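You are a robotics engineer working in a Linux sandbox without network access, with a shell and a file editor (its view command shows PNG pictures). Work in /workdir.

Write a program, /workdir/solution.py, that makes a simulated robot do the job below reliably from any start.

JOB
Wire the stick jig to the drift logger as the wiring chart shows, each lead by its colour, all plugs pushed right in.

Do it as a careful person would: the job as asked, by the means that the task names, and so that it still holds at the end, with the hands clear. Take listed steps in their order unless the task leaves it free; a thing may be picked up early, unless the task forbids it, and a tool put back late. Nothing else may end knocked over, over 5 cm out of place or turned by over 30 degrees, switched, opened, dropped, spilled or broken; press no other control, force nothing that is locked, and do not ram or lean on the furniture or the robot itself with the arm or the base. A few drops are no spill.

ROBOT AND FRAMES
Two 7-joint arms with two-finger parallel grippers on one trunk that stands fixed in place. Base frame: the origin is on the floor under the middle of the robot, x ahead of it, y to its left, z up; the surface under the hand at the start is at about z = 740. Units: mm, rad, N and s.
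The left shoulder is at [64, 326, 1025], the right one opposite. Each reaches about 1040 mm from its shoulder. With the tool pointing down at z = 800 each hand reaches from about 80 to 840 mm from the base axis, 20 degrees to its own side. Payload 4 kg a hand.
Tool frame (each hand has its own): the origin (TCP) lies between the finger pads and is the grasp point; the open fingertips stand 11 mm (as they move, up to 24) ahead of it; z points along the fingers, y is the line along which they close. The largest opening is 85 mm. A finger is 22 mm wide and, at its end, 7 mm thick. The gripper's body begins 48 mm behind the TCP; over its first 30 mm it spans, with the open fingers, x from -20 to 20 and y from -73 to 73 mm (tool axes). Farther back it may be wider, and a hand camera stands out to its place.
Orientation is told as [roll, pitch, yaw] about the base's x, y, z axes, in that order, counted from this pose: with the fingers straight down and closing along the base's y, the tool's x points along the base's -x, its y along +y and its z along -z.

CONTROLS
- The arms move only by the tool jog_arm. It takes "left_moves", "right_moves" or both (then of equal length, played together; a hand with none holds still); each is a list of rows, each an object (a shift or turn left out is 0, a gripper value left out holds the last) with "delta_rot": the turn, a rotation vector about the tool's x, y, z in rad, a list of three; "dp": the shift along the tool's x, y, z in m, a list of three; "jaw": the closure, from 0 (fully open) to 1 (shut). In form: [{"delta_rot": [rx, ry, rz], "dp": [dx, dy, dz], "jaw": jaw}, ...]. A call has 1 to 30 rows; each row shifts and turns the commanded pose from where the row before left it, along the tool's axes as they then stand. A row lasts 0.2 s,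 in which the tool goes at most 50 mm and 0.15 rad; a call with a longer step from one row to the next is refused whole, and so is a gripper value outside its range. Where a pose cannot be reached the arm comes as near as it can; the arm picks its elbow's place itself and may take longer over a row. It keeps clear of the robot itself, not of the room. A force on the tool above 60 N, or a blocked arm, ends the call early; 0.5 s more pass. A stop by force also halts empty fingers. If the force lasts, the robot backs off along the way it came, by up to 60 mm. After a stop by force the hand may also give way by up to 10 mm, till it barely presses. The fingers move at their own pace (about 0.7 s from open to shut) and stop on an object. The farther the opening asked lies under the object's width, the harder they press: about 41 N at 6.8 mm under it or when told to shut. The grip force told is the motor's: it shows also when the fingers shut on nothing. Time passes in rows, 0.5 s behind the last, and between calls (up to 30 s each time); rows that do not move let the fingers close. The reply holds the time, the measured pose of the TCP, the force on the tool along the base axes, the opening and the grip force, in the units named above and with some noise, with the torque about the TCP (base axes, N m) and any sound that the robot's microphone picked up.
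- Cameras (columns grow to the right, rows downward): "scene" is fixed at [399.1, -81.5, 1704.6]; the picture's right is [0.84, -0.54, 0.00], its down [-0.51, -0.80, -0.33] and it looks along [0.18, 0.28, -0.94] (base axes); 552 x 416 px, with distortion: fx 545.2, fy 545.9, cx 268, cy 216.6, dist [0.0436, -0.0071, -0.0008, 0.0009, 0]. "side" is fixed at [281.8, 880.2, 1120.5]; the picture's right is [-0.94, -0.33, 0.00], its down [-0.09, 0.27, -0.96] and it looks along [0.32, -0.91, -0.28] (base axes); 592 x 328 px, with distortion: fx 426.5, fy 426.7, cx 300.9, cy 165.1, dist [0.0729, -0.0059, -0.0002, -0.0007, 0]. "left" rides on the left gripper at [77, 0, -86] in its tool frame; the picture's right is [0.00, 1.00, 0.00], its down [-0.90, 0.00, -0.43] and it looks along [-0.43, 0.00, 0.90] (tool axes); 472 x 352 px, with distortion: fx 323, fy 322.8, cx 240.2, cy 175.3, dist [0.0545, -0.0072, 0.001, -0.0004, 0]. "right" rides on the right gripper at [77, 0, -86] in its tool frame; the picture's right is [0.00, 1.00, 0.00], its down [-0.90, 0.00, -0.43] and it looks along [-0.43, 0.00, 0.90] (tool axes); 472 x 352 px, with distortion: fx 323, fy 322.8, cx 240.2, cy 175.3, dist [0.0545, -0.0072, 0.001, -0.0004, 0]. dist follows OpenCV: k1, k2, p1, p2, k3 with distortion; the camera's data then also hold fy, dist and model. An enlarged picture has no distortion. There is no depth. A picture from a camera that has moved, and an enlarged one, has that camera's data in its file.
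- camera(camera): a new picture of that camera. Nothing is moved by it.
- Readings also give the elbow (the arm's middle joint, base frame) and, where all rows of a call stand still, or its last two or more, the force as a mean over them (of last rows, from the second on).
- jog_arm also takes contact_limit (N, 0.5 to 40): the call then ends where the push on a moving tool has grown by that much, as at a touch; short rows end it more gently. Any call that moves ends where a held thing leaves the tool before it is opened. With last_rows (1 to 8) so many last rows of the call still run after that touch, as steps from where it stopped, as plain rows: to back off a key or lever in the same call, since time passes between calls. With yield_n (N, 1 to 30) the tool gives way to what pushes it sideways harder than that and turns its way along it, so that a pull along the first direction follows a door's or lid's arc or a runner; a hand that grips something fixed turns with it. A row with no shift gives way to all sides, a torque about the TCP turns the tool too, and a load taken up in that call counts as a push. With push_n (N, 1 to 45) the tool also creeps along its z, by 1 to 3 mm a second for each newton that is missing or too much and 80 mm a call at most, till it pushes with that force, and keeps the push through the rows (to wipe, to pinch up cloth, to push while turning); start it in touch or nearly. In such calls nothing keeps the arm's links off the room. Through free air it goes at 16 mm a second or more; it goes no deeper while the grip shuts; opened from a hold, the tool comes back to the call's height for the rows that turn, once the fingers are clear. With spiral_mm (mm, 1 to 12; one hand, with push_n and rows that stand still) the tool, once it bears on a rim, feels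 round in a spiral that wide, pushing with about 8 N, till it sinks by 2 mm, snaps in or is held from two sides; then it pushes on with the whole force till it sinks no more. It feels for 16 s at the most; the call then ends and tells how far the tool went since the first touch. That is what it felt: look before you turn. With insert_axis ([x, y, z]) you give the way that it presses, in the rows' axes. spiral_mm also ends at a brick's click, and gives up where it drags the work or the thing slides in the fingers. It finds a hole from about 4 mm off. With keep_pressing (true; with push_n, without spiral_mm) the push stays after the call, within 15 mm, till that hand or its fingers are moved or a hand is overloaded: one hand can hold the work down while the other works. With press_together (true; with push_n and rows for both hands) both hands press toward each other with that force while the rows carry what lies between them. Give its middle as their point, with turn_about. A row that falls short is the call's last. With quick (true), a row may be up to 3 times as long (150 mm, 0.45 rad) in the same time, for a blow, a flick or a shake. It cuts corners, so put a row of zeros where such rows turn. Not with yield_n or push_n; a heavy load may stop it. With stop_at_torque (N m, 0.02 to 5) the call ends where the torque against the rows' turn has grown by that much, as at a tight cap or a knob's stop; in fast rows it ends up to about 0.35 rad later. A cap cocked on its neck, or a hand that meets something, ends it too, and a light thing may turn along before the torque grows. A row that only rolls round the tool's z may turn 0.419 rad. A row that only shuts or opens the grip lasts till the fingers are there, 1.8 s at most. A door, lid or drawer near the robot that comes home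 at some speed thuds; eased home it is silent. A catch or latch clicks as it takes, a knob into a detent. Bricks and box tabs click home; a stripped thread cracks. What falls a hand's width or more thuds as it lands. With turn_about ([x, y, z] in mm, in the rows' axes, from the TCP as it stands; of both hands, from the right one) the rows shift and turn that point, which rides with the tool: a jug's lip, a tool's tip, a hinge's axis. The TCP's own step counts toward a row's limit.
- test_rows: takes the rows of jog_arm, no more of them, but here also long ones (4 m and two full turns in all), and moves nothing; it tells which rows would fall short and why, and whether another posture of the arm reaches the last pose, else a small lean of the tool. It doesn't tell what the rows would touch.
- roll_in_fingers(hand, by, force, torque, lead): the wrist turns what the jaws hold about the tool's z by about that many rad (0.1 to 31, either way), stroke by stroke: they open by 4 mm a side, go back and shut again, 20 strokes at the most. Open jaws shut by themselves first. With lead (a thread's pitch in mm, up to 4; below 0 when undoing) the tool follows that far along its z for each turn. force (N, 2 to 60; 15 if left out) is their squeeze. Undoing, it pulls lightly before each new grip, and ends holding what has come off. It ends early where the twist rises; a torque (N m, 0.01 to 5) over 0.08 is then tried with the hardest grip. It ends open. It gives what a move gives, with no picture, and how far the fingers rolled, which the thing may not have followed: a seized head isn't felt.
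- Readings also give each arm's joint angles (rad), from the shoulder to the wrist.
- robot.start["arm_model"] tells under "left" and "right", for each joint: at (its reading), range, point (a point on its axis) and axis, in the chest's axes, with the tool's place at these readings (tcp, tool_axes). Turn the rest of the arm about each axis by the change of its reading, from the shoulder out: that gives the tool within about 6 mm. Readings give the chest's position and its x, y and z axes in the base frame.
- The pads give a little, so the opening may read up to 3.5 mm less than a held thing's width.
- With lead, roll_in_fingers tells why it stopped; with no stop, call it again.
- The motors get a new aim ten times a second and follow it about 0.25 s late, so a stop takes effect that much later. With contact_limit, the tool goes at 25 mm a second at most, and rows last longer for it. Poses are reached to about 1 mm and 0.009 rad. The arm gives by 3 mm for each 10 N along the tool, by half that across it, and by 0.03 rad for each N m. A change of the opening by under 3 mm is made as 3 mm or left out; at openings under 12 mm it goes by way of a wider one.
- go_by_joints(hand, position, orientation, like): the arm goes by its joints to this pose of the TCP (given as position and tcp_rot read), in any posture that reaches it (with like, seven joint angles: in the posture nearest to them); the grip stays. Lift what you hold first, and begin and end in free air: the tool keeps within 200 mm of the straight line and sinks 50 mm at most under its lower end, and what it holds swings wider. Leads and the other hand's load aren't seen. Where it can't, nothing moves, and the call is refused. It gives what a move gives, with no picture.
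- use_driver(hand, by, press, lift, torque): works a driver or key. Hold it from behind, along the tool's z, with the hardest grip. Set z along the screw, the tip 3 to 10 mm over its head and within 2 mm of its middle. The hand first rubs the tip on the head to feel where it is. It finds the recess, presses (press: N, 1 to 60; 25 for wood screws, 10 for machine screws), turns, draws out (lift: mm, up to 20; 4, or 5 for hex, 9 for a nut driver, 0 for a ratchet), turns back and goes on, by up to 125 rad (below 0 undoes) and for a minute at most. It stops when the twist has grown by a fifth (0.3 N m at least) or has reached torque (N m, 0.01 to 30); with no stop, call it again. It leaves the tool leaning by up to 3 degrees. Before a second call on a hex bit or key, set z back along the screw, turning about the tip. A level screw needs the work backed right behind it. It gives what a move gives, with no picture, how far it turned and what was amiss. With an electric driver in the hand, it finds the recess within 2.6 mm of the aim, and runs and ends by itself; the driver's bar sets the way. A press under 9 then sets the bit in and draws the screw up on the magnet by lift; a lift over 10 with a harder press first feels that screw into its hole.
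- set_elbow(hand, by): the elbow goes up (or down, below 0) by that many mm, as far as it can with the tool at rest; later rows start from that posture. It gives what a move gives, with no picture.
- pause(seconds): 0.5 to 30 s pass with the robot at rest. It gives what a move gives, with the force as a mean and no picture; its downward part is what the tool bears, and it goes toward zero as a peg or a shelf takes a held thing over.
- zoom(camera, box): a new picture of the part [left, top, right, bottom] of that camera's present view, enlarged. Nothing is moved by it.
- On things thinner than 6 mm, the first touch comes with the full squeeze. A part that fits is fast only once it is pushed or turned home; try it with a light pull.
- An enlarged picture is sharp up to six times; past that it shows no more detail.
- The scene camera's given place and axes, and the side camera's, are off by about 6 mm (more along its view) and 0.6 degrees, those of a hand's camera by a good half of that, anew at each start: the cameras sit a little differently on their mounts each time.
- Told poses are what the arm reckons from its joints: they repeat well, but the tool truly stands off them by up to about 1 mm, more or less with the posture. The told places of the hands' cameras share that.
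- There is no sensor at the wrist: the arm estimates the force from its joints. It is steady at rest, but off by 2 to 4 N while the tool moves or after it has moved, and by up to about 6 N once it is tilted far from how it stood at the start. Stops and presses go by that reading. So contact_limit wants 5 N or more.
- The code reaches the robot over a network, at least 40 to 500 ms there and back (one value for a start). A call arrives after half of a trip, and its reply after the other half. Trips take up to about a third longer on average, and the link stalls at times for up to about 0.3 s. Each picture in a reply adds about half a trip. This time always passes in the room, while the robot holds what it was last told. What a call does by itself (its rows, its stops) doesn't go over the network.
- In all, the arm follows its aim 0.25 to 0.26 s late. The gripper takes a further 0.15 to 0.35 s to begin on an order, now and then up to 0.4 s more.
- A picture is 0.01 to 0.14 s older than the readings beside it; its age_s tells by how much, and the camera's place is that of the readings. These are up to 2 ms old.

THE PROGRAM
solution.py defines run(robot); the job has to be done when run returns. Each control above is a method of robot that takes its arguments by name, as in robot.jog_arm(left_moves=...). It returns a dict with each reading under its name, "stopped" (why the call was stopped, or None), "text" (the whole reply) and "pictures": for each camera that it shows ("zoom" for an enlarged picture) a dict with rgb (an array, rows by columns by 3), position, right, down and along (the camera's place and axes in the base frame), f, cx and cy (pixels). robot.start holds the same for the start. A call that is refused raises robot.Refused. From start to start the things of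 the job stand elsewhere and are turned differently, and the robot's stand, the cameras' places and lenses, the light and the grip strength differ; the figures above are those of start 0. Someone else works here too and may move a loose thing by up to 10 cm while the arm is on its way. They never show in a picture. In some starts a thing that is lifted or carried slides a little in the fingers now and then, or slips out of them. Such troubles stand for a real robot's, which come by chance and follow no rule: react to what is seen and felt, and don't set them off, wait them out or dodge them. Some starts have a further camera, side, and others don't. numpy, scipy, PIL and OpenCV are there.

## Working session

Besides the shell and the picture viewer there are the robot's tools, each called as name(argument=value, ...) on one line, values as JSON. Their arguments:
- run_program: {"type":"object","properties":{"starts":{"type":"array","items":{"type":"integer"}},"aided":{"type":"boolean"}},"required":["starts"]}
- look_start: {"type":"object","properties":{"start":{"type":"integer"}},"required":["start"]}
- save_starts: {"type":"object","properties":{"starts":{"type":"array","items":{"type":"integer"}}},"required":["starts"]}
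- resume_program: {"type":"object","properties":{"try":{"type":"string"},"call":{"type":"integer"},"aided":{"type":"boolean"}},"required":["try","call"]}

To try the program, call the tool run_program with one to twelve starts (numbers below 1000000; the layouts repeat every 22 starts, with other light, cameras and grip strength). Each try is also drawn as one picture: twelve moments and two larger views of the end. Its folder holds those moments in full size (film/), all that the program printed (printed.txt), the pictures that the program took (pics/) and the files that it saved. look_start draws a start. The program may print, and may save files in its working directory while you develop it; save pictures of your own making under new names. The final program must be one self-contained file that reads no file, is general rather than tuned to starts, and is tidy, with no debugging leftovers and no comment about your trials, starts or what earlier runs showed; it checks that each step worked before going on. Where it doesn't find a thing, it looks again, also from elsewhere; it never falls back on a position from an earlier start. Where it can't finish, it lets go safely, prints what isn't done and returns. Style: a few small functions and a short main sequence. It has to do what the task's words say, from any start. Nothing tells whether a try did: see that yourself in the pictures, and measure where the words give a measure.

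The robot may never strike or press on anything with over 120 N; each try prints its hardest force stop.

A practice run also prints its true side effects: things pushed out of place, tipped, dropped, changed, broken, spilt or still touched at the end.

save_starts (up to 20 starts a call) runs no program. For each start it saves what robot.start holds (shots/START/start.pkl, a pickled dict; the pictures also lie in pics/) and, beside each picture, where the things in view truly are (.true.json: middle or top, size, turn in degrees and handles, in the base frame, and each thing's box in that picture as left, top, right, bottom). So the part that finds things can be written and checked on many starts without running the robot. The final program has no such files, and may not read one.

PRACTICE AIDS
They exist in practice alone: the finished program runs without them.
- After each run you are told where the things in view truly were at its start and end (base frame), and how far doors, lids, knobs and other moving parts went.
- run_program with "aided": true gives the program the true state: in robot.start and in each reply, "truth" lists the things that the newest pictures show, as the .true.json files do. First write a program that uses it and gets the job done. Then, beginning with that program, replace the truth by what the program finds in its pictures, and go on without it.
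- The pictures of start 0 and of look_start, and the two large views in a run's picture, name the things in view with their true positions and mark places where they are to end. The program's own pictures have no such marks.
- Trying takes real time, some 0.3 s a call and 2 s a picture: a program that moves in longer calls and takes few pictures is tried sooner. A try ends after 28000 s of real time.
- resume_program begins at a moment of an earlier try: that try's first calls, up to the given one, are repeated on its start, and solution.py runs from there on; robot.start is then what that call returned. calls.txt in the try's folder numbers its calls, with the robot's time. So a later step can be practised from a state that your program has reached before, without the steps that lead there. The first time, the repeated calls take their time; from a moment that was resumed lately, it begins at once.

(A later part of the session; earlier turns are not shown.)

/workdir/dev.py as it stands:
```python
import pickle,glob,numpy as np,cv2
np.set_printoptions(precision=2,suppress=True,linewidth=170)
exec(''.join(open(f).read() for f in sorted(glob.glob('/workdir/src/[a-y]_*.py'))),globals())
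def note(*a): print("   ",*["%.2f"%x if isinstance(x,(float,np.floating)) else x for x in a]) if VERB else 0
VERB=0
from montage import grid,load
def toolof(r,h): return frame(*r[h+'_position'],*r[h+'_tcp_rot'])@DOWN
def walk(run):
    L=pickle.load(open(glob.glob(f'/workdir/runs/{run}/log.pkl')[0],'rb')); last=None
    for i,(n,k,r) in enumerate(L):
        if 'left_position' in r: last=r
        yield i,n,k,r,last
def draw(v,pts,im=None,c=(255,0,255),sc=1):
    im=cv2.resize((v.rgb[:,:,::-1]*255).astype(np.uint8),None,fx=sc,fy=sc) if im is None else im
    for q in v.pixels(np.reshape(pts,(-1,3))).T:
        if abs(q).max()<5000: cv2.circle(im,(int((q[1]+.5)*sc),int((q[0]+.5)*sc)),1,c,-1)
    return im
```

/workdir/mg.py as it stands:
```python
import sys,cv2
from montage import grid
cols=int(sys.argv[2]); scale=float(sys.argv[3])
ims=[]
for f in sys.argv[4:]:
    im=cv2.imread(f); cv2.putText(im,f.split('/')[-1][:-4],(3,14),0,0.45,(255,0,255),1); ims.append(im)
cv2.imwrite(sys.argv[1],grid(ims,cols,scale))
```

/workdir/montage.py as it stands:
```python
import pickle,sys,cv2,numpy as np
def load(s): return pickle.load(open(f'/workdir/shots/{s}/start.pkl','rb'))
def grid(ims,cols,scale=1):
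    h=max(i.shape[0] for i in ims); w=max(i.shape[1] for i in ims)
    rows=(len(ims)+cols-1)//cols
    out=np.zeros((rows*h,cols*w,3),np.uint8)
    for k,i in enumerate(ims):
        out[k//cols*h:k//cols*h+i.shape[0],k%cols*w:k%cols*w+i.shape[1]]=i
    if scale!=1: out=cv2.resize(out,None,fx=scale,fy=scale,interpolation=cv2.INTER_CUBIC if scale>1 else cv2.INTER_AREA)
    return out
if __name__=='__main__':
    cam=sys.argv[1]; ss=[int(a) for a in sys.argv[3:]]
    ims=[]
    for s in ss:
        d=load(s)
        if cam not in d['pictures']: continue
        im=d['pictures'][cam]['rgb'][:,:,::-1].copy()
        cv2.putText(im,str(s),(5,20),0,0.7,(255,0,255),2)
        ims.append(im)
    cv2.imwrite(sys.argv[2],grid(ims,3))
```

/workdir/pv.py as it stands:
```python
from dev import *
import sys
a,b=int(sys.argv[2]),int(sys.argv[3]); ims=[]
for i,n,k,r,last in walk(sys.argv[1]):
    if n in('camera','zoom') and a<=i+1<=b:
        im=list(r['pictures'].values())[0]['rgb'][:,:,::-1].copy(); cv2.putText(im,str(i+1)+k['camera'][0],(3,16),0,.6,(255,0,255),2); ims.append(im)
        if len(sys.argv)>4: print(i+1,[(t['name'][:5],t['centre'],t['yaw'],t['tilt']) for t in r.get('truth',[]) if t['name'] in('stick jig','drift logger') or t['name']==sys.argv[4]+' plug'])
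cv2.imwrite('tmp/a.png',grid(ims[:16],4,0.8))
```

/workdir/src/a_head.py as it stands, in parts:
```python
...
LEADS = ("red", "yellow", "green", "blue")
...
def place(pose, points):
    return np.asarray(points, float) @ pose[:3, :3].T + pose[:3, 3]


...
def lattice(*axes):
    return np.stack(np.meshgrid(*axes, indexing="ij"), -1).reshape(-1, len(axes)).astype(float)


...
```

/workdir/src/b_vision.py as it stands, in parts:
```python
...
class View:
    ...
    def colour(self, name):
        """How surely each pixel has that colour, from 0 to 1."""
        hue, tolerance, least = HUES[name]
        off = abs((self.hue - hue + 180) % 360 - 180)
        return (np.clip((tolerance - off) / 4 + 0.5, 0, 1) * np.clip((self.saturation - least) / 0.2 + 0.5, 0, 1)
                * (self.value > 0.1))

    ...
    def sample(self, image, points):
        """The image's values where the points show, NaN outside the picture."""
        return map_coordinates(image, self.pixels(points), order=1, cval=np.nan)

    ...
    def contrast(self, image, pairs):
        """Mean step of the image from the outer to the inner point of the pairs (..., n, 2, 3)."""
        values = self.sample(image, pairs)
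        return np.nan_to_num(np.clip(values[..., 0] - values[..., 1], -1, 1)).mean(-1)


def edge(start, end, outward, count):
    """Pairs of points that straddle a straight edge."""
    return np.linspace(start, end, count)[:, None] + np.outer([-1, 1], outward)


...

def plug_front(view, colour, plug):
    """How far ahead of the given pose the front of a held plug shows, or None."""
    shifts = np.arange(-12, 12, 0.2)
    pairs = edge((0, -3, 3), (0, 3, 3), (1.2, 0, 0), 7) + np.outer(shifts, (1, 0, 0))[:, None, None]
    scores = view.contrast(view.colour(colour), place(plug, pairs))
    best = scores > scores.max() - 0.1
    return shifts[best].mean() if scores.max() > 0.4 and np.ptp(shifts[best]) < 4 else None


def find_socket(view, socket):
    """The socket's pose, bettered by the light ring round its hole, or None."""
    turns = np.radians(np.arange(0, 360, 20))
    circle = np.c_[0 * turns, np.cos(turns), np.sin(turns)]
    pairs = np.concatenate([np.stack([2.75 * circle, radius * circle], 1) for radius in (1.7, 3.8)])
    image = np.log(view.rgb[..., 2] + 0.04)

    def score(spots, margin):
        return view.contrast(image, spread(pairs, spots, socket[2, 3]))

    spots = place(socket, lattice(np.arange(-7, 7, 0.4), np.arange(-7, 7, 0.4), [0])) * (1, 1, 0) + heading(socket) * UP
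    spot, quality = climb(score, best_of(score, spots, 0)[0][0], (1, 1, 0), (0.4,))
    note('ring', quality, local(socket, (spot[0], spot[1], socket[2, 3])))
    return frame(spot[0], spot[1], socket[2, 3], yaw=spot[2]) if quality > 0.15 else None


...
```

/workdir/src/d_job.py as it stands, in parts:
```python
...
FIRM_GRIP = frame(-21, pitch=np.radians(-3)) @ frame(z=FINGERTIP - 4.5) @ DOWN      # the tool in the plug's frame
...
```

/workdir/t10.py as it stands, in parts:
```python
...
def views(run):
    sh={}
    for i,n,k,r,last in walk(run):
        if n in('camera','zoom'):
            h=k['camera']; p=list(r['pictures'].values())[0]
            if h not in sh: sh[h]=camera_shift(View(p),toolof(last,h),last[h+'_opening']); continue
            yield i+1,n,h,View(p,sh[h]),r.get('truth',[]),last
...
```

```bash
cd /workdir && python3 mg.py tmp/a.png 2 1 $(ls runs/015_start0/pics/*.png | tail -4)
```

```text
(no output)
```

View /workdir/tmp/a.png

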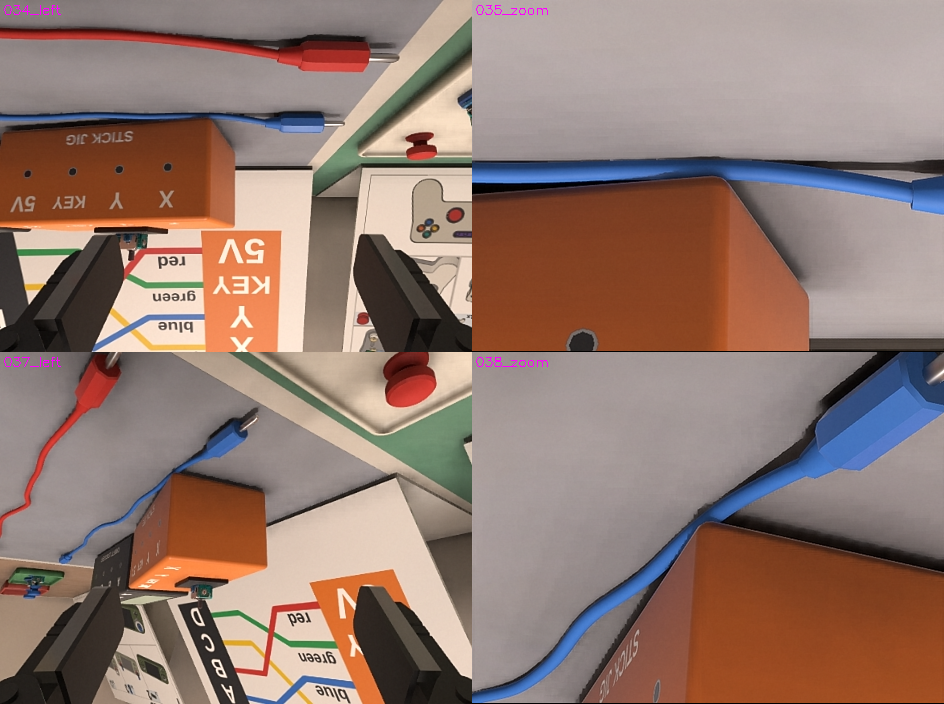

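```bash
cd /workdir
python3 - <<'E'
s=open('/workdir/src/b_vision.py').read()
i=s.index("def plug_front"); j=s.index("def find_socket")
s=s[:i]+'''def plug_ends(view, colour, plug):
    """How far ahead of the given pose the front and the rear of a held plug's body show; NaN where unclear."""
    shifts, image, ends = np.arange(-12, 12, 0.2), view.colour(colour), []
    front = edge((0, -3, 3), (0, 3, 3), (1.2, 0, 0), 7)
    rear = edge((-26, -5.2, -2), (-26, 5.2, -2), (-1.5, 0, 0), 2)
    for pairs in (front, rear):
        scores = view.contrast(image, place(plug, pairs + np.outer(shifts, (1, 0, 0))[:, None, None]))
        best = shifts[scores > scores.max() - 0.1]
        ends.append(best.mean() if scores.max() > 0.4 and np.ptp(best) < 5 else np.nan)
    return np.array(ends)


'''+s[j:]
open('/workdir/src/b_vision.py','w').write(s)
E
cat > t12.py <<'E'
from t10 import *
import sys
ims=[]
for run in sys.argv[1:]:
  for i,n,h,v,T,last in views(run):
    if n=='zoom':
        held=toolof(last,h)@np.linalg.inv(FIRM_GRIP)
        c=max(LEADS,key=lambda c:np.nansum(v.sample(v.colour(c),place(held,lattice(np.arange(-20,0),[-2,0,2],[0])))))
        print(run,i,c,plug_ends(v,c,held),round(held[2,3],1)); ims.append(cv2.applyColorMap((v.colour(c)*255).astype(np.uint8),2)[:,140:332])
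cv2.imwrite('tmp/a.png',grid(ims,8))
E
python3 t12.py '014*' '013*'
```

```text
014* 33 red [0.5 nan] 746.1
014* 43 red [ 0.9 -0.7] 775.3
014* 73 green [ 1.1 -0.1] 746.1
014* 83 green [0.9  6.49] 774.9
014* 111 blue [ 1. nan] 746.6
014* 138 blue [-0.7  nan] 747.0
014* 148 blue [-1.2 10.7] 775.7
013* 33 red [ 0.2  -3.85] 746.7
013* 44 red [-0.1 -1.8] 775.2
013* 90 green [0.5 nan] 746.8
013* 101 green [0.3 nan] 774.2
```

View /workdir/tmp/a.png

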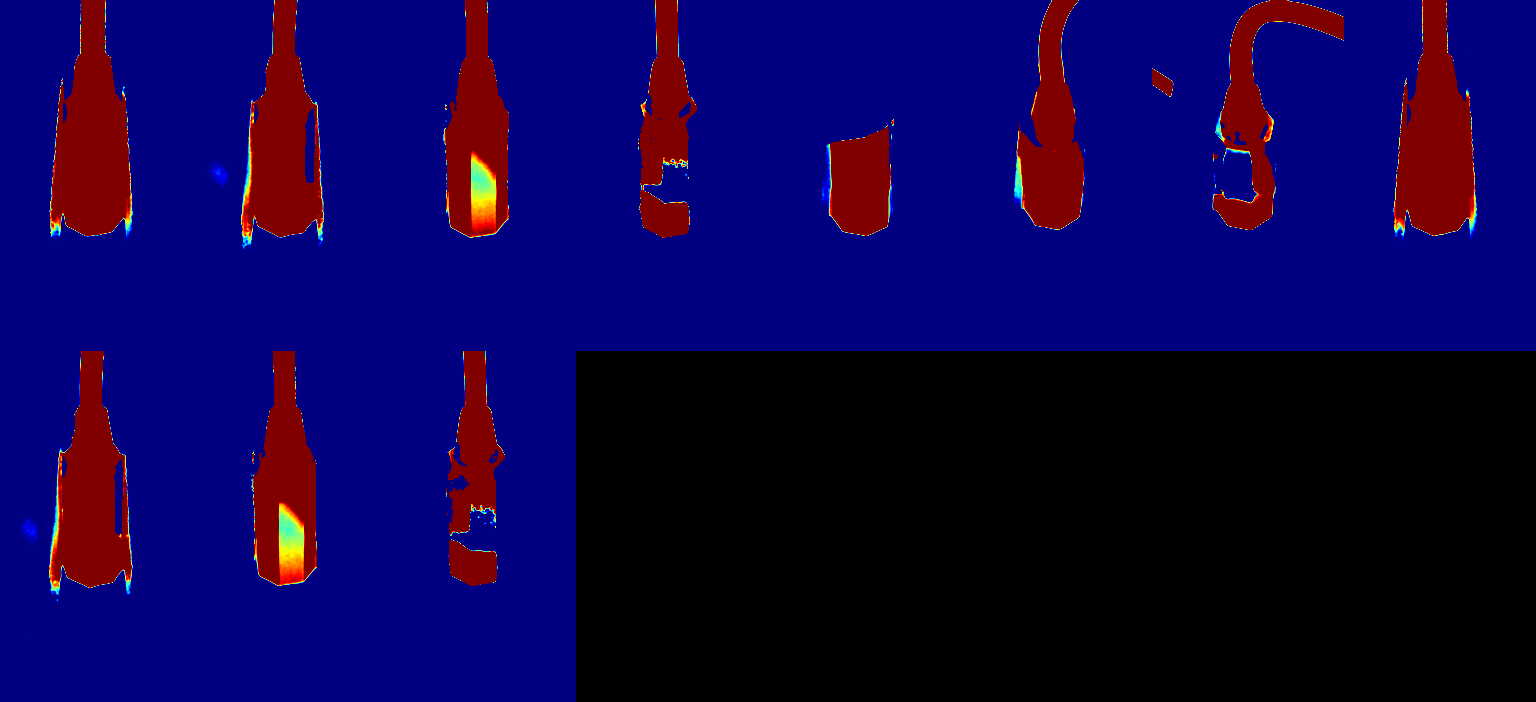

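```bash
cd /workdir && wc -l src/*.py && cat src/a_head.py src/b_vision.py
```

```text
   75 src/a_head.py
  230 src/b_vision.py
   96 src/c_hand.py
  400 src/d_job.py
   23 src/z_dev.py
  824 total
"""Wires the stick jig to the drift logger as the wiring chart shows.

For each plug one hand takes it and pushes it in while the other holds the loose box down.
Units are mm, rad and N. A pose is a 4 x 4 matrix in the base frame. The frame of a plug lies in
the middle of its body's front, that of a box amid its row of sockets; x points the way a plug goes in.
"""
import itertools
from collections import namedtuple

import cv2
import numpy as np
from scipy.ndimage import map_coordinates
from scipy.spatial.transform import Rotation

TABLE = 740.0
PLUG_RADIUS, PIN, CABLE_RADIUS = 6.0, 12.0, 2.0
BOX_DEPTH, BOX_WIDTH, BOX_HEIGHT = 76.0, 144.0, 66.0
SOCKET_HEIGHT, SOCKET_PITCH = 34.5, 31.0
BOX_TOP = BOX_HEIGHT - SOCKET_HEIGHT
LEADS = ("red", "yellow", "green", "blue")
HUES = {"red": (2, 10, 0.40), "yellow": (46, 13, 0.45), "green": (126, 22, 0.28),
        "blue": (217, 22, 0.36), "orange": (22, 9, 0.48)}          # hue, its tolerance, least saturation
FINGERTIP = 24.0                                                    # ahead of the TCP, jaws nearly shut
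HOLD_FORCE, PUSH_FORCE = 27.0, 25.0
GIVE = 0.35                                                         # of the arm, in mm/N
EASY_POSTURE = [-0.3, 0.3, -0.4, 1.8, 0.1, 1.15, 1.3]
UP = np.array([0.0, 0.0, 1.0])


class Setback(Exception):
    """A step did not work out."""


# ---------------------------------------------------------------- geometry

def frame(x=0.0, y=0.0, z=0.0, roll=0.0, pitch=0.0, yaw=0.0):
    pose = np.eye(4)
    pose[:3, :3] = Rotation.from_euler("xyz", [roll, pitch, yaw]).as_matrix()
    pose[:3, 3] = x, y, z
    return pose


DOWN = frame(pitch=np.pi)


def place(pose, points):
    return np.asarray(points, float) @ pose[:3, :3].T + pose[:3, 3]


def local(pose, points):
    return (np.asarray(points, float) - pose[:3, 3]) @ pose[:3, :3]


def heading(pose):
    return np.arctan2(pose[1, 0], pose[0, 0])


def gap(first, second):
    """Distance and angle between two poses."""
    step = np.linalg.inv(first) @ second
    return np.linalg.norm(step[:3, 3]), Rotation.from_matrix(step[:3, :3]).magnitude()


def lattice(*axes):
    return np.stack(np.meshgrid(*axes, indexing="ij"), -1).reshape(-1, len(axes)).astype(float)


def spread(points, spots, height):
    """The points of a level thing as they lie at each spot (x, y, heading)."""
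    x, y, turn = spots.T[:, :, None]
    u, v, w = points.reshape(-1, 3).T
    cos, sin = np.cos(turn), np.sin(turn)
    moved = np.stack(np.broadcast_arrays(x + cos * u - sin * v, y + sin * u + cos * v, height + w), -1)
    return moved.reshape(len(spots), *points.shape)


# ---------------------------------------------------------------- seeing

class View:
    """A picture and the camera that took it; shift corrects the camera's place, in its own axes."""

    def __init__(self, picture, shift=(0.0, 0.0, 0.0)):
        self.axes = np.array([picture[key] for key in ("right", "down", "along")], float)
        self.eye = np.array(picture["position"], float) + np.array(shift) @ self.axes
        self.lens = picture["f"], picture.get("fy", picture["f"]), picture["cx"], picture["cy"]
        self.dist = picture.get("dist", (0.0,) * 5)
        self.rgb = cv2.GaussianBlur(np.asarray(picture["rgb"], np.float32) / 255, (0, 0), 0.7)
        self.hue, self.saturation, self.value = cv2.split(cv2.cvtColor(self.rgb, cv2.COLOR_RGB2HSV))
        self.light = np.log(self.rgb.mean(2) + 0.06)

    def colour(self, name):
        """How surely each pixel has that colour, from 0 to 1."""
        hue, tolerance, least = HUES[name]
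        off = abs((self.hue - hue + 180) % 360 - 180)
        return (np.clip((tolerance - off) / 4 + 0.5, 0, 1) * np.clip((self.saturation - least) / 0.2 + 0.5, 0, 1)
                * (self.value > 0.1))

    def pixels(self, points):
        x, y, depth = np.moveaxis((points - self.eye) @ self.axes.T, -1, 0)
        x, y = x / np.maximum(depth, 1), y / np.maximum(depth, 1)
        r2 = np.minimum(x * x + y * y, 2)
        k1, k2, p1, p2 = self.dist[:4]
        swell = 1 + k1 * r2 + k2 * r2 * r2 + 2 * (p1 * y + p2 * x)
        fx, fy, cx, cy = self.lens
        return np.array([cy + fy * (y * swell + p1 * r2), cx + fx * (x * swell + p2 * r2)])

    def sample(self, image, points):
        """The image's values where the points show, NaN outside the picture."""
        return map_coordinates(image, self.pixels(points), order=1, cval=np.nan)

    def thick(self, image, points):
        """Whether the image marks something wider than a cable at the points."""
        steps = 3.5 * np.array([[1, 0, 0], [-1, 0, 0], [0, 1, 0], [0, -1, 0], [0, 0, 0]])
        return np.min([self.sample(image, points + step) for step in steps], 0) > 0.4

    def contrast(self, image, pairs):
        """Mean step of the image from the outer to the inner point of the pairs (..., n, 2, 3)."""
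        values = self.sample(image, pairs)
        return np.nan_to_num(np.clip(values[..., 0] - values[..., 1], -1, 1)).mean(-1)


def edge(start, end, outward, count):
    """Pairs of points that straddle a straight edge."""
    return np.linspace(start, end, count)[:, None] + np.outer([-1, 1], outward)


def climb(score, guess, steps, margins):
    """Refines a guess on ever finer grids; score(guesses, margin) rates many guesses at once."""
    moves = lattice(*[np.arange(-2, 3) if step else [0] for step in steps]) * steps
    for margin in margins:
        for scale in (0.6, 0.2):
            guesses = guess + moves * margin * scale
            scores = score(guesses, margin)
            guess = np.average(guesses, 0, np.exp((scores - scores.max()) / 0.01))
    return guess, scores.max()


def best_of(score, guesses, margin):
    scores = np.concatenate([score(part, margin) for part in np.array_split(guesses, len(guesses) // 4000 + 1)])
    order = np.argsort(-scores)
    return guesses[order], scores[order]


def camera_shift(view, tool, opening):
    """How far the hand's camera sits from its told place, from the outline of the open pads."""
    def score(shifts, margin):
        half = np.concatenate([edge((9.5, 1.5, 10), (9.5, 6, 10), np.array([0.7, 0, 0.7]) * margin, 5),
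                               edge((6, 0, 11), (-6, 0, 11), (0, -margin, 0), 8),
                               edge((-11, 0, 5), (-11, 0, -18), np.array([-0.7, -0.7, 0]) * margin, 12),
                               edge((11, 8, 6), (11, 8, 1), np.array([0.7, 0.7, 0]) * margin, 3)]) + (0, opening / 2, 0)
        pairs = place(tool, np.concatenate([half, half * (1, -1, 1)]))
        return -view.contrast(shade, pairs - (shifts @ view.axes)[:, None, None])

    shade = view.rgb.mean(2) ** 2
    shade = np.minimum(shade / np.median(shade), 1)
    guess = best_of(score, lattice(*[np.arange(-12, 12.1, 1.5)] * 3), 2.0)[0][0]
    shift, quality = climb(score, guess, (1, 1, 1), (2.0, 1.0, 0.5))
    note('shift', shift, quality)
    return shift if quality > 0.35 else None


def plug_outline(eye, margin):
    """Edge pairs of a plug's body, boot and the start of its cable, as seen from eye (plug frame)."""
    girth = PLUG_RADIUS * np.hypot(1, eye[1] / eye[2])
    front = PLUG_RADIUS * (-0.5 if eye[0] > 0 else 0.5)
    half = np.concatenate([edge((-3, girth, 0), (-23, girth, 0), (0, margin, 0), 6),
                           edge((0, 1, front), (0, 3, front), (margin, 0, 0), 3)])
    tail = np.array([[(x, max(radius - margin, 0), 0), (x, radius * girth / PLUG_RADIUS + margin, 0)]
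                     for x, radius in ((-30, 3.6), (-34, 2.9), (-39, 2.0), (-44, 2.0))])
    half = np.concatenate([half, tail])
    return np.concatenate([half, half * (1, -1, 1)])


def fit_plug(view, image, guess, height, margins=(3.0, 1.5, 0.8)):
    eye = local(frame(guess[0], guess[1], height, yaw=guess[2]), view.eye)
    spot, quality = climb(lambda spots, margin: view.contrast(image, spread(plug_outline(eye, margin), spots, height)),
                          guess, (1, 1, 0.05), margins)
    return frame(spot[0], spot[1], height, yaw=spot[2]), quality


def find_plugs(view, colour):
    """Poses of the plugs of that colour, taken as lying on the table."""
    image, height = view.colour(colour), TABLE + PLUG_RADIUS
    points = lattice(np.arange(200, 820, 3), view.eye[1] + np.arange(-420, 420, 3), [height])
    points = points[view.thick(image, points)]
    turns = np.radians(np.arange(0, 360, 15))
    spots = np.concatenate([points * (1, 1, 0) + (13 * np.cos(turn), 13 * np.sin(turn), turn) for turn in turns])
    spots, scores = best_of(lambda part, margin: view.contrast(image, spread(plug_outline(UP, margin), part, height)), spots, 3.5)
    spots, plugs = spots[scores > 0.5], []
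    while len(spots):
        plug, quality = fit_plug(view, image, spots[0], height)
        if quality > 0.6:
            plugs.append(plug)
        spots = spots[np.linalg.norm(spots[:, :2] - spots[0, :2], axis=1) > 18]
    return plugs


def trace_cable(view, colour, plug):
    """Poses along the cable behind a plug, as far as it shows."""
    image, turns, poses = view.colour(colour), np.radians(np.arange(-36, 37, 3)), []
    pose = plug @ frame(-40, 0, CABLE_RADIUS - PLUG_RADIUS)
    for _ in range(14):
        ways = [pose @ frame(yaw=turn) for turn in turns]
        fits = [np.mean(np.nan_to_num(view.sample(image, place(way, lattice(np.arange(-18, 0), [-1, 0, 1], [0]))))) for way in ways]
        if max(fits) < 0.4:
            break
        pose = ways[int(np.argmax(fits))] @ frame(-12)
        poses.append(pose)
    return poses


def plug_ends(view, colour, plug):
    """How far ahead of the given pose the front and the rear of a held plug's body show; NaN where unclear."""
    shifts, image, ends = np.arange(-12, 12, 0.2), view.colour(colour), []
    front = edge((0, -3, 3), (0, 3, 3), (1.2, 0, 0), 7)
    rear = edge((-26, -5.2, -2), (-26, 5.2, -2), (-1.5, 0, 0), 2)
    for pairs in (front, rear):
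        scores = view.contrast(image, place(plug, pairs + np.outer(shifts, (1, 0, 0))[:, None, None]))
        best = shifts[scores > scores.max() - 0.1]
        ends.append(best.mean() if scores.max() > 0.4 and np.ptp(best) < 5 else np.nan)
    return np.array(ends)


def find_socket(view, socket):
    """The socket's pose, bettered by the light ring round its hole, or None."""
    turns = np.radians(np.arange(0, 360, 20))
    circle = np.c_[0 * turns, np.cos(turns), np.sin(turns)]
    pairs = np.concatenate([np.stack([2.75 * circle, radius * circle], 1) for radius in (1.7, 3.8)])
    image = np.log(view.rgb[..., 2] + 0.04)

    def score(spots, margin):
        return view.contrast(image, spread(pairs, spots, socket[2, 3]))

    spots = place(socket, lattice(np.arange(-7, 7, 0.4), np.arange(-7, 7, 0.4), [0])) * (1, 1, 0) + heading(socket) * UP
    spot, quality = climb(score, best_of(score, spots, 0)[0][0], (1, 1, 0), (0.4,))
    note('ring', quality, local(socket, (spot[0], spot[1], socket[2, 3])))
    return frame(spot[0], spot[1], socket[2, 3], yaw=spot[2]) if quality > 0.15 else None


def rectangle(near, far, half, heights, margin):
    """Edge pairs of a level rectangle; heights are those of its near, far, left and right side."""
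    return np.concatenate([edge((near, -0.85 * half, heights[0]), (near, 0.85 * half, heights[0]), (-margin, 0, 0), 8),
                           edge((far, -0.85 * half, heights[1]), (far, 0.85 * half, heights[1]), (margin, 0, 0), 8),
                           edge((near + 5, half, heights[2]), (far - 5, half, heights[2]), (0, margin, 0), 5),
                           edge((near + 5, -half, heights[3]), (far - 5, -half, heights[3]), (0, -margin, 0), 5)])


def jig_outline(eye, margin):
    """The orange box's silhouette as seen from eye (box frame), and the dark plate on its top."""
    seen = eye[0] < 0, eye[0] > BOX_DEPTH, eye[1] > BOX_WIDTH / 2, eye[1] < -BOX_WIDTH / 2
    body = rectangle(2, BOX_DEPTH - 1, BOX_WIDTH / 2 - 0.8, np.where(seen, -SOCKET_HEIGHT, BOX_TOP), margin)
    return np.concatenate([body, rectangle(33, 68, 19.4, [BOX_TOP + 1] * 4, margin)[::2, ::-1]])


def logger_outline(eye, margin):
    """The pale display on the black box's top."""
    return rectangle(29.2, 66.2, 52.4, [BOX_TOP] * 4, margin)


def find_box(view, name):
    """Pose of the jig or the logger, or None."""
    red, green, blue = np.moveaxis(np.log(view.rgb + 0.01), -1, 0)
    if name == "jig":
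        image, outline = view.colour("orange"), jig_outline
        marks = image
    else:
        image, outline = view.light, logger_outline
        marks = ((abs(2 * green - red - blue - 0.33) < 0.15) & (view.value > 0.22)).astype(np.float32)
    height, eye = TABLE + SOCKET_HEIGHT, np.array([1.0, 0.0, 1.0])

    def score(spots, margin):
        return view.contrast(image, spread(outline(eye, margin), spots, height))

    spots = lattice(np.arange(540, 780, 6), view.eye[1] + np.arange(-420, 420, 6), np.radians(np.arange(-42, 43, 7)))
    patches = spread(lattice([42, 56], [-44, -30, 30, 44], [BOX_TOP]), spots, height)
    spots = spots[(view.sample(marks, patches) > 0.5).sum(1) >= 6]
    if not len(spots):
        return None
    spot = best_of(score, spots, 5.0)[0][0]
    eye = local(frame(spot[0], spot[1], height, yaw=spot[2]), view.eye)
    spot, quality = climb(score, spot, (1, 1, 0.015), (8.0, 4.0, 2.5))
    spot, _ = climb(score, spot, (1, 1, 0.015), (1.2,))
    note(name, quality, spot * (1, 1, 57.3))
    return frame(spot[0], spot[1], height, yaw=spot[2]) if quality > 0.5 else None


def colours_at_panel(view, panels):
    """The colours of the chart's lines where they meet a panel, from its top row down, or None."""
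    lines = {colour: view.colour(colour) > 0.5 for colour in LEADS}
    count, labels, stats, _ = cv2.connectedComponentsWithStats(panels.astype(np.uint8))
    for label in range(1, count):
        if stats[label, cv2.CC_STAT_AREA] > 2000:
            away = cv2.distanceTransform((labels != label).astype(np.uint8), cv2.DIST_L2, 3)
            rows = {colour: np.nonzero(line & (away > 3) & (away < 20))[0] for colour, line in lines.items()}
            if all(len(found) > 25 and np.ptp(found) < 16 for found in rows.values()):
                return sorted(LEADS, key=lambda colour: np.median(rows[colour]) * -view.axes[1, 2])
    return None


def read_chart(view):
    """For each box the colours that belong in its sockets, from left to right, or None."""
    chart = {"jig": colours_at_panel(view, view.colour("orange") > 0.5),
             "logger": colours_at_panel(view, view.value < 0.5 * np.median(view.value))}
    return chart if all(chart.values()) else None
```

```bash
cd /workdir && cat src/c_hand.py src/z_dev.py mk.sh dev.py lg.py pv.py
```

```text
# ---------------------------------------------------------------- a hand

class Hand:
    def __init__(self, robot, name):
        self.robot, self.name, self.side = robot, name, 1 if name == "left" else -1
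        self.reply, self.camera_shift, self.idle_force = robot.start, np.zeros(3), np.zeros(3)

    def reading(self, key):
        return np.array(self.reply[f"{self.name}_{key}"], float)

    @property
    def pose(self):
        return frame(*self.reading("position"), *self.reading("tcp_rot")) @ DOWN

    def look(self):
        return View(self.robot.camera(camera=self.name)["pictures"][self.name], self.camera_shift)

    def look_between_fingers(self):
        return View(self.robot.zoom(camera=self.name, box=[133, 180, 347, 340])["pictures"]["zoom"], self.camera_shift)

    def jog(self, rows, **options):
        """Plays the rows; tells why they were stopped, if they were."""
        for first in range(0, len(rows), 30):
            self.reply = self.robot.jog_arm(**{f"{self.name}_moves": rows[first:first + 30]}, **options)
            if self.reply["stopped"]:
                note('stopped', self.name, self.reply["stopped"])
                return self.reply["stopped"]
        return None

    def open_to(self, width):
        self.jog([{"jaw": 1 - width / 85}])
        return self.reading("opening")

    def head_for(self, goal, step=40.0, width=None, **options):
        start = self.pose
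        turn = Rotation.from_matrix(start[:3, :3].T @ goal[:3, :3]).as_rotvec()
        shift = local(start, goal[:3, 3])
        count = int(max(np.linalg.norm(shift) / step, np.linalg.norm(turn) / 0.13)) + 1
        jaw = {} if width is None else {"jaw": 1 - width / 85}
        rows = [{"dp": (Rotation.from_rotvec(-turn * row / count).apply(shift) / count / 1000).tolist(),
                 "delta_rot": (turn / count).tolist(), **jaw} for row in range(count)]
        return self.jog(rows, **options)

    def go(self, goal, step=40.0, width=None, within=6.0):
        """Moves through free air and checks that the pose was reached."""
        for _ in range(3):
            stopped = self.head_for(goal, step, width)
            if stopped:
                raise Setback(f"the {self.name} hand was stopped: {stopped}")
            distance, angle = gap(self.pose, goal)
            if distance < within and angle < 0.02 + within / 200:
                return
            note('short', self.name, distance, angle)
        if distance > within + 2 or angle > 0.06:
            raise Setback(f"the {self.name} hand cannot reach {goal[:3, 3].round()}")

    def look_from(self, goal):
        """A view with open fingers, from as near that pose as the arm comes."""
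        stopped = self.head_for(goal, width=85)
        if stopped:
            raise Setback(f"the {self.name} hand was stopped: {stopped}")
        return self.look()

    def nudge(self, shift, step=4.0, **options):
        """Shifts the aim along the base axes, also while the hand bears on something."""
        count = int(np.linalg.norm(shift) / step) + 1
        return self.jog([{"dp": (shift @ self.pose[:3, :3] / count / 1000).tolist()}] * count, **options)

    def tare(self):
        self.idle_force = self.reading("force")

    def bear(self, force):
        """Shifts the aim, by 25 mm at most, till the hand pushes with that force."""
        moved = np.zeros(3)
        for _ in range(10):
            missing = force + self.reading("force") - self.idle_force
            moved += GIVE * missing
            if np.linalg.norm(missing) < 3 or np.linalg.norm(moved) > 25 or self.nudge(GIVE * missing):
                break
        note('bear', self.name, _, force - missing, self.reading("position"))

    def rise(self, height):
        self.head_for(frame(z=max(0.0, TABLE + height - self.pose[2, 3])) @ self.pose, 25)

    def park(self):
        """Goes aside, into a posture that leaves every joint room."""
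        self.rise(170)
        x, y, z, yaw = 420, 50 + 340 * self.side, TABLE + 260, self.side * np.pi / 2
        self.head_for(frame(x, y, z, yaw=yaw) @ DOWN)
        try:
            self.reply = self.robot.go_by_joints(hand=self.name, position=[x, y, z], orientation=[0, 0, yaw], like=EASY_POSTURE)
        except self.robot.Refused as e:
            note('refused', e)
        note('park', self.name, self.reading("joint angles"))



import pickle, traceback
_LOG, _NOTES = [], []
np.set_printoptions(precision=1, suppress=True, linewidth=200)
def note(*a):
    _NOTES.append('%3d ' % len(_LOG) + ' '.join('%.2f' % x if isinstance(x, (float, np.floating)) else str(x) for x in a))
class _Spy:
    def __init__(s, robot): s._r = robot; s.start = robot.start; s.Refused = robot.Refused
    def __getattr__(s, name):
        def call(**k):
            r = getattr(s._r, name)(**k)
            _LOG.append((name, {a: (len(b) if 'moves' in a else b) for a, b in k.items()}, dict(r)))
            return r
        return call
_run = run
def run(robot):
    try:
        _run(_Spy(robot))
    except Exception:
        print(traceback.format_exc()[-700:])
    pickle.dump(_LOG, open('log.pkl', 'wb')); open('notes.txt', 'w').write('\n'.join(_NOTES) + '\n')
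    print(len(_LOG), 'calls;', '; '.join(n[:70] for n in _NOTES if 'SETBACK' in n or 'relocate' in n)[:600])
cd /workdir; cat src/[a-z]_*.py > solution.py; python3 -c "import solution"
import pickle,glob,numpy as np,cv2
np.set_printoptions(precision=2,suppress=True,linewidth=170)
exec(''.join(open(f).read() for f in sorted(glob.glob('/workdir/src/[a-y]_*.py'))),globals())
def note(*a): print("   ",*["%.2f"%x if isinstance(x,(float,np.floating)) else x for x in a]) if VERB else 0
VERB=0
from montage import grid,load
def toolof(r,h): return frame(*r[h+'_position'],*r[h+'_tcp_rot'])@DOWN
def walk(run):
    L=pickle.load(open(glob.glob(f'/workdir/runs/{run}/log.pkl')[0],'rb')); last=None
    for i,(n,k,r) in enumerate(L):
        if 'left_position' in r: last=r
        yield i,n,k,r,last
def draw(v,pts,im=None,c=(255,0,255),sc=1):
    im=cv2.resize((v.rgb[:,:,::-1]*255).astype(np.uint8),None,fx=sc,fy=sc) if im is None else im
    for q in v.pixels(np.reshape(pts,(-1,3))).T:
        if abs(q).max()<5000: cv2.circle(im,(int((q[1]+.5)*sc),int((q[0]+.5)*sc)),1,c,-1)
    return im
from dev import *
import sys
a,b=int(sys.argv[2]),int(sys.argv[3])
for i,n,k,r,last in walk(sys.argv[1]):
    if a<=i+1<=b:
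        h='left' if 'left_moves' in k else 'right'
        if n=='jog_arm': print(i+1,h,list(k.values()),r[h+'_position'],r[h+'_tcp_rot'],r[h+'_force'],r[h+'_opening'],r[h+'_joint angles'] if len(sys.argv)>4 else '',r['t'],r['stopped'] or '',[l for l in r['text'].split('\n') if not l.startswith(('left_','right_','chest','t:'))])
        else: print(i+1,n,k)
from dev import *
import sys
a,b=int(sys.argv[2]),int(sys.argv[3]); ims=[]
for i,n,k,r,last in walk(sys.argv[1]):
    if n in('camera','zoom') and a<=i+1<=b:
        im=list(r['pictures'].values())[0]['rgb'][:,:,::-1].copy(); cv2.putText(im,str(i+1)+k['camera'][0],(3,16),0,.6,(255,0,255),2); ims.append(im)
        if len(sys.argv)>4: print(i+1,[(t['name'][:5],t['centre'],t['yaw'],t['tilt']) for t in r.get('truth',[]) if t['name'] in('stick jig','drift logger') or t['name']==sys.argv[4]+' plug'])
cv2.imwrite('tmp/a.png',grid(ims[:16],4,0.8))
```

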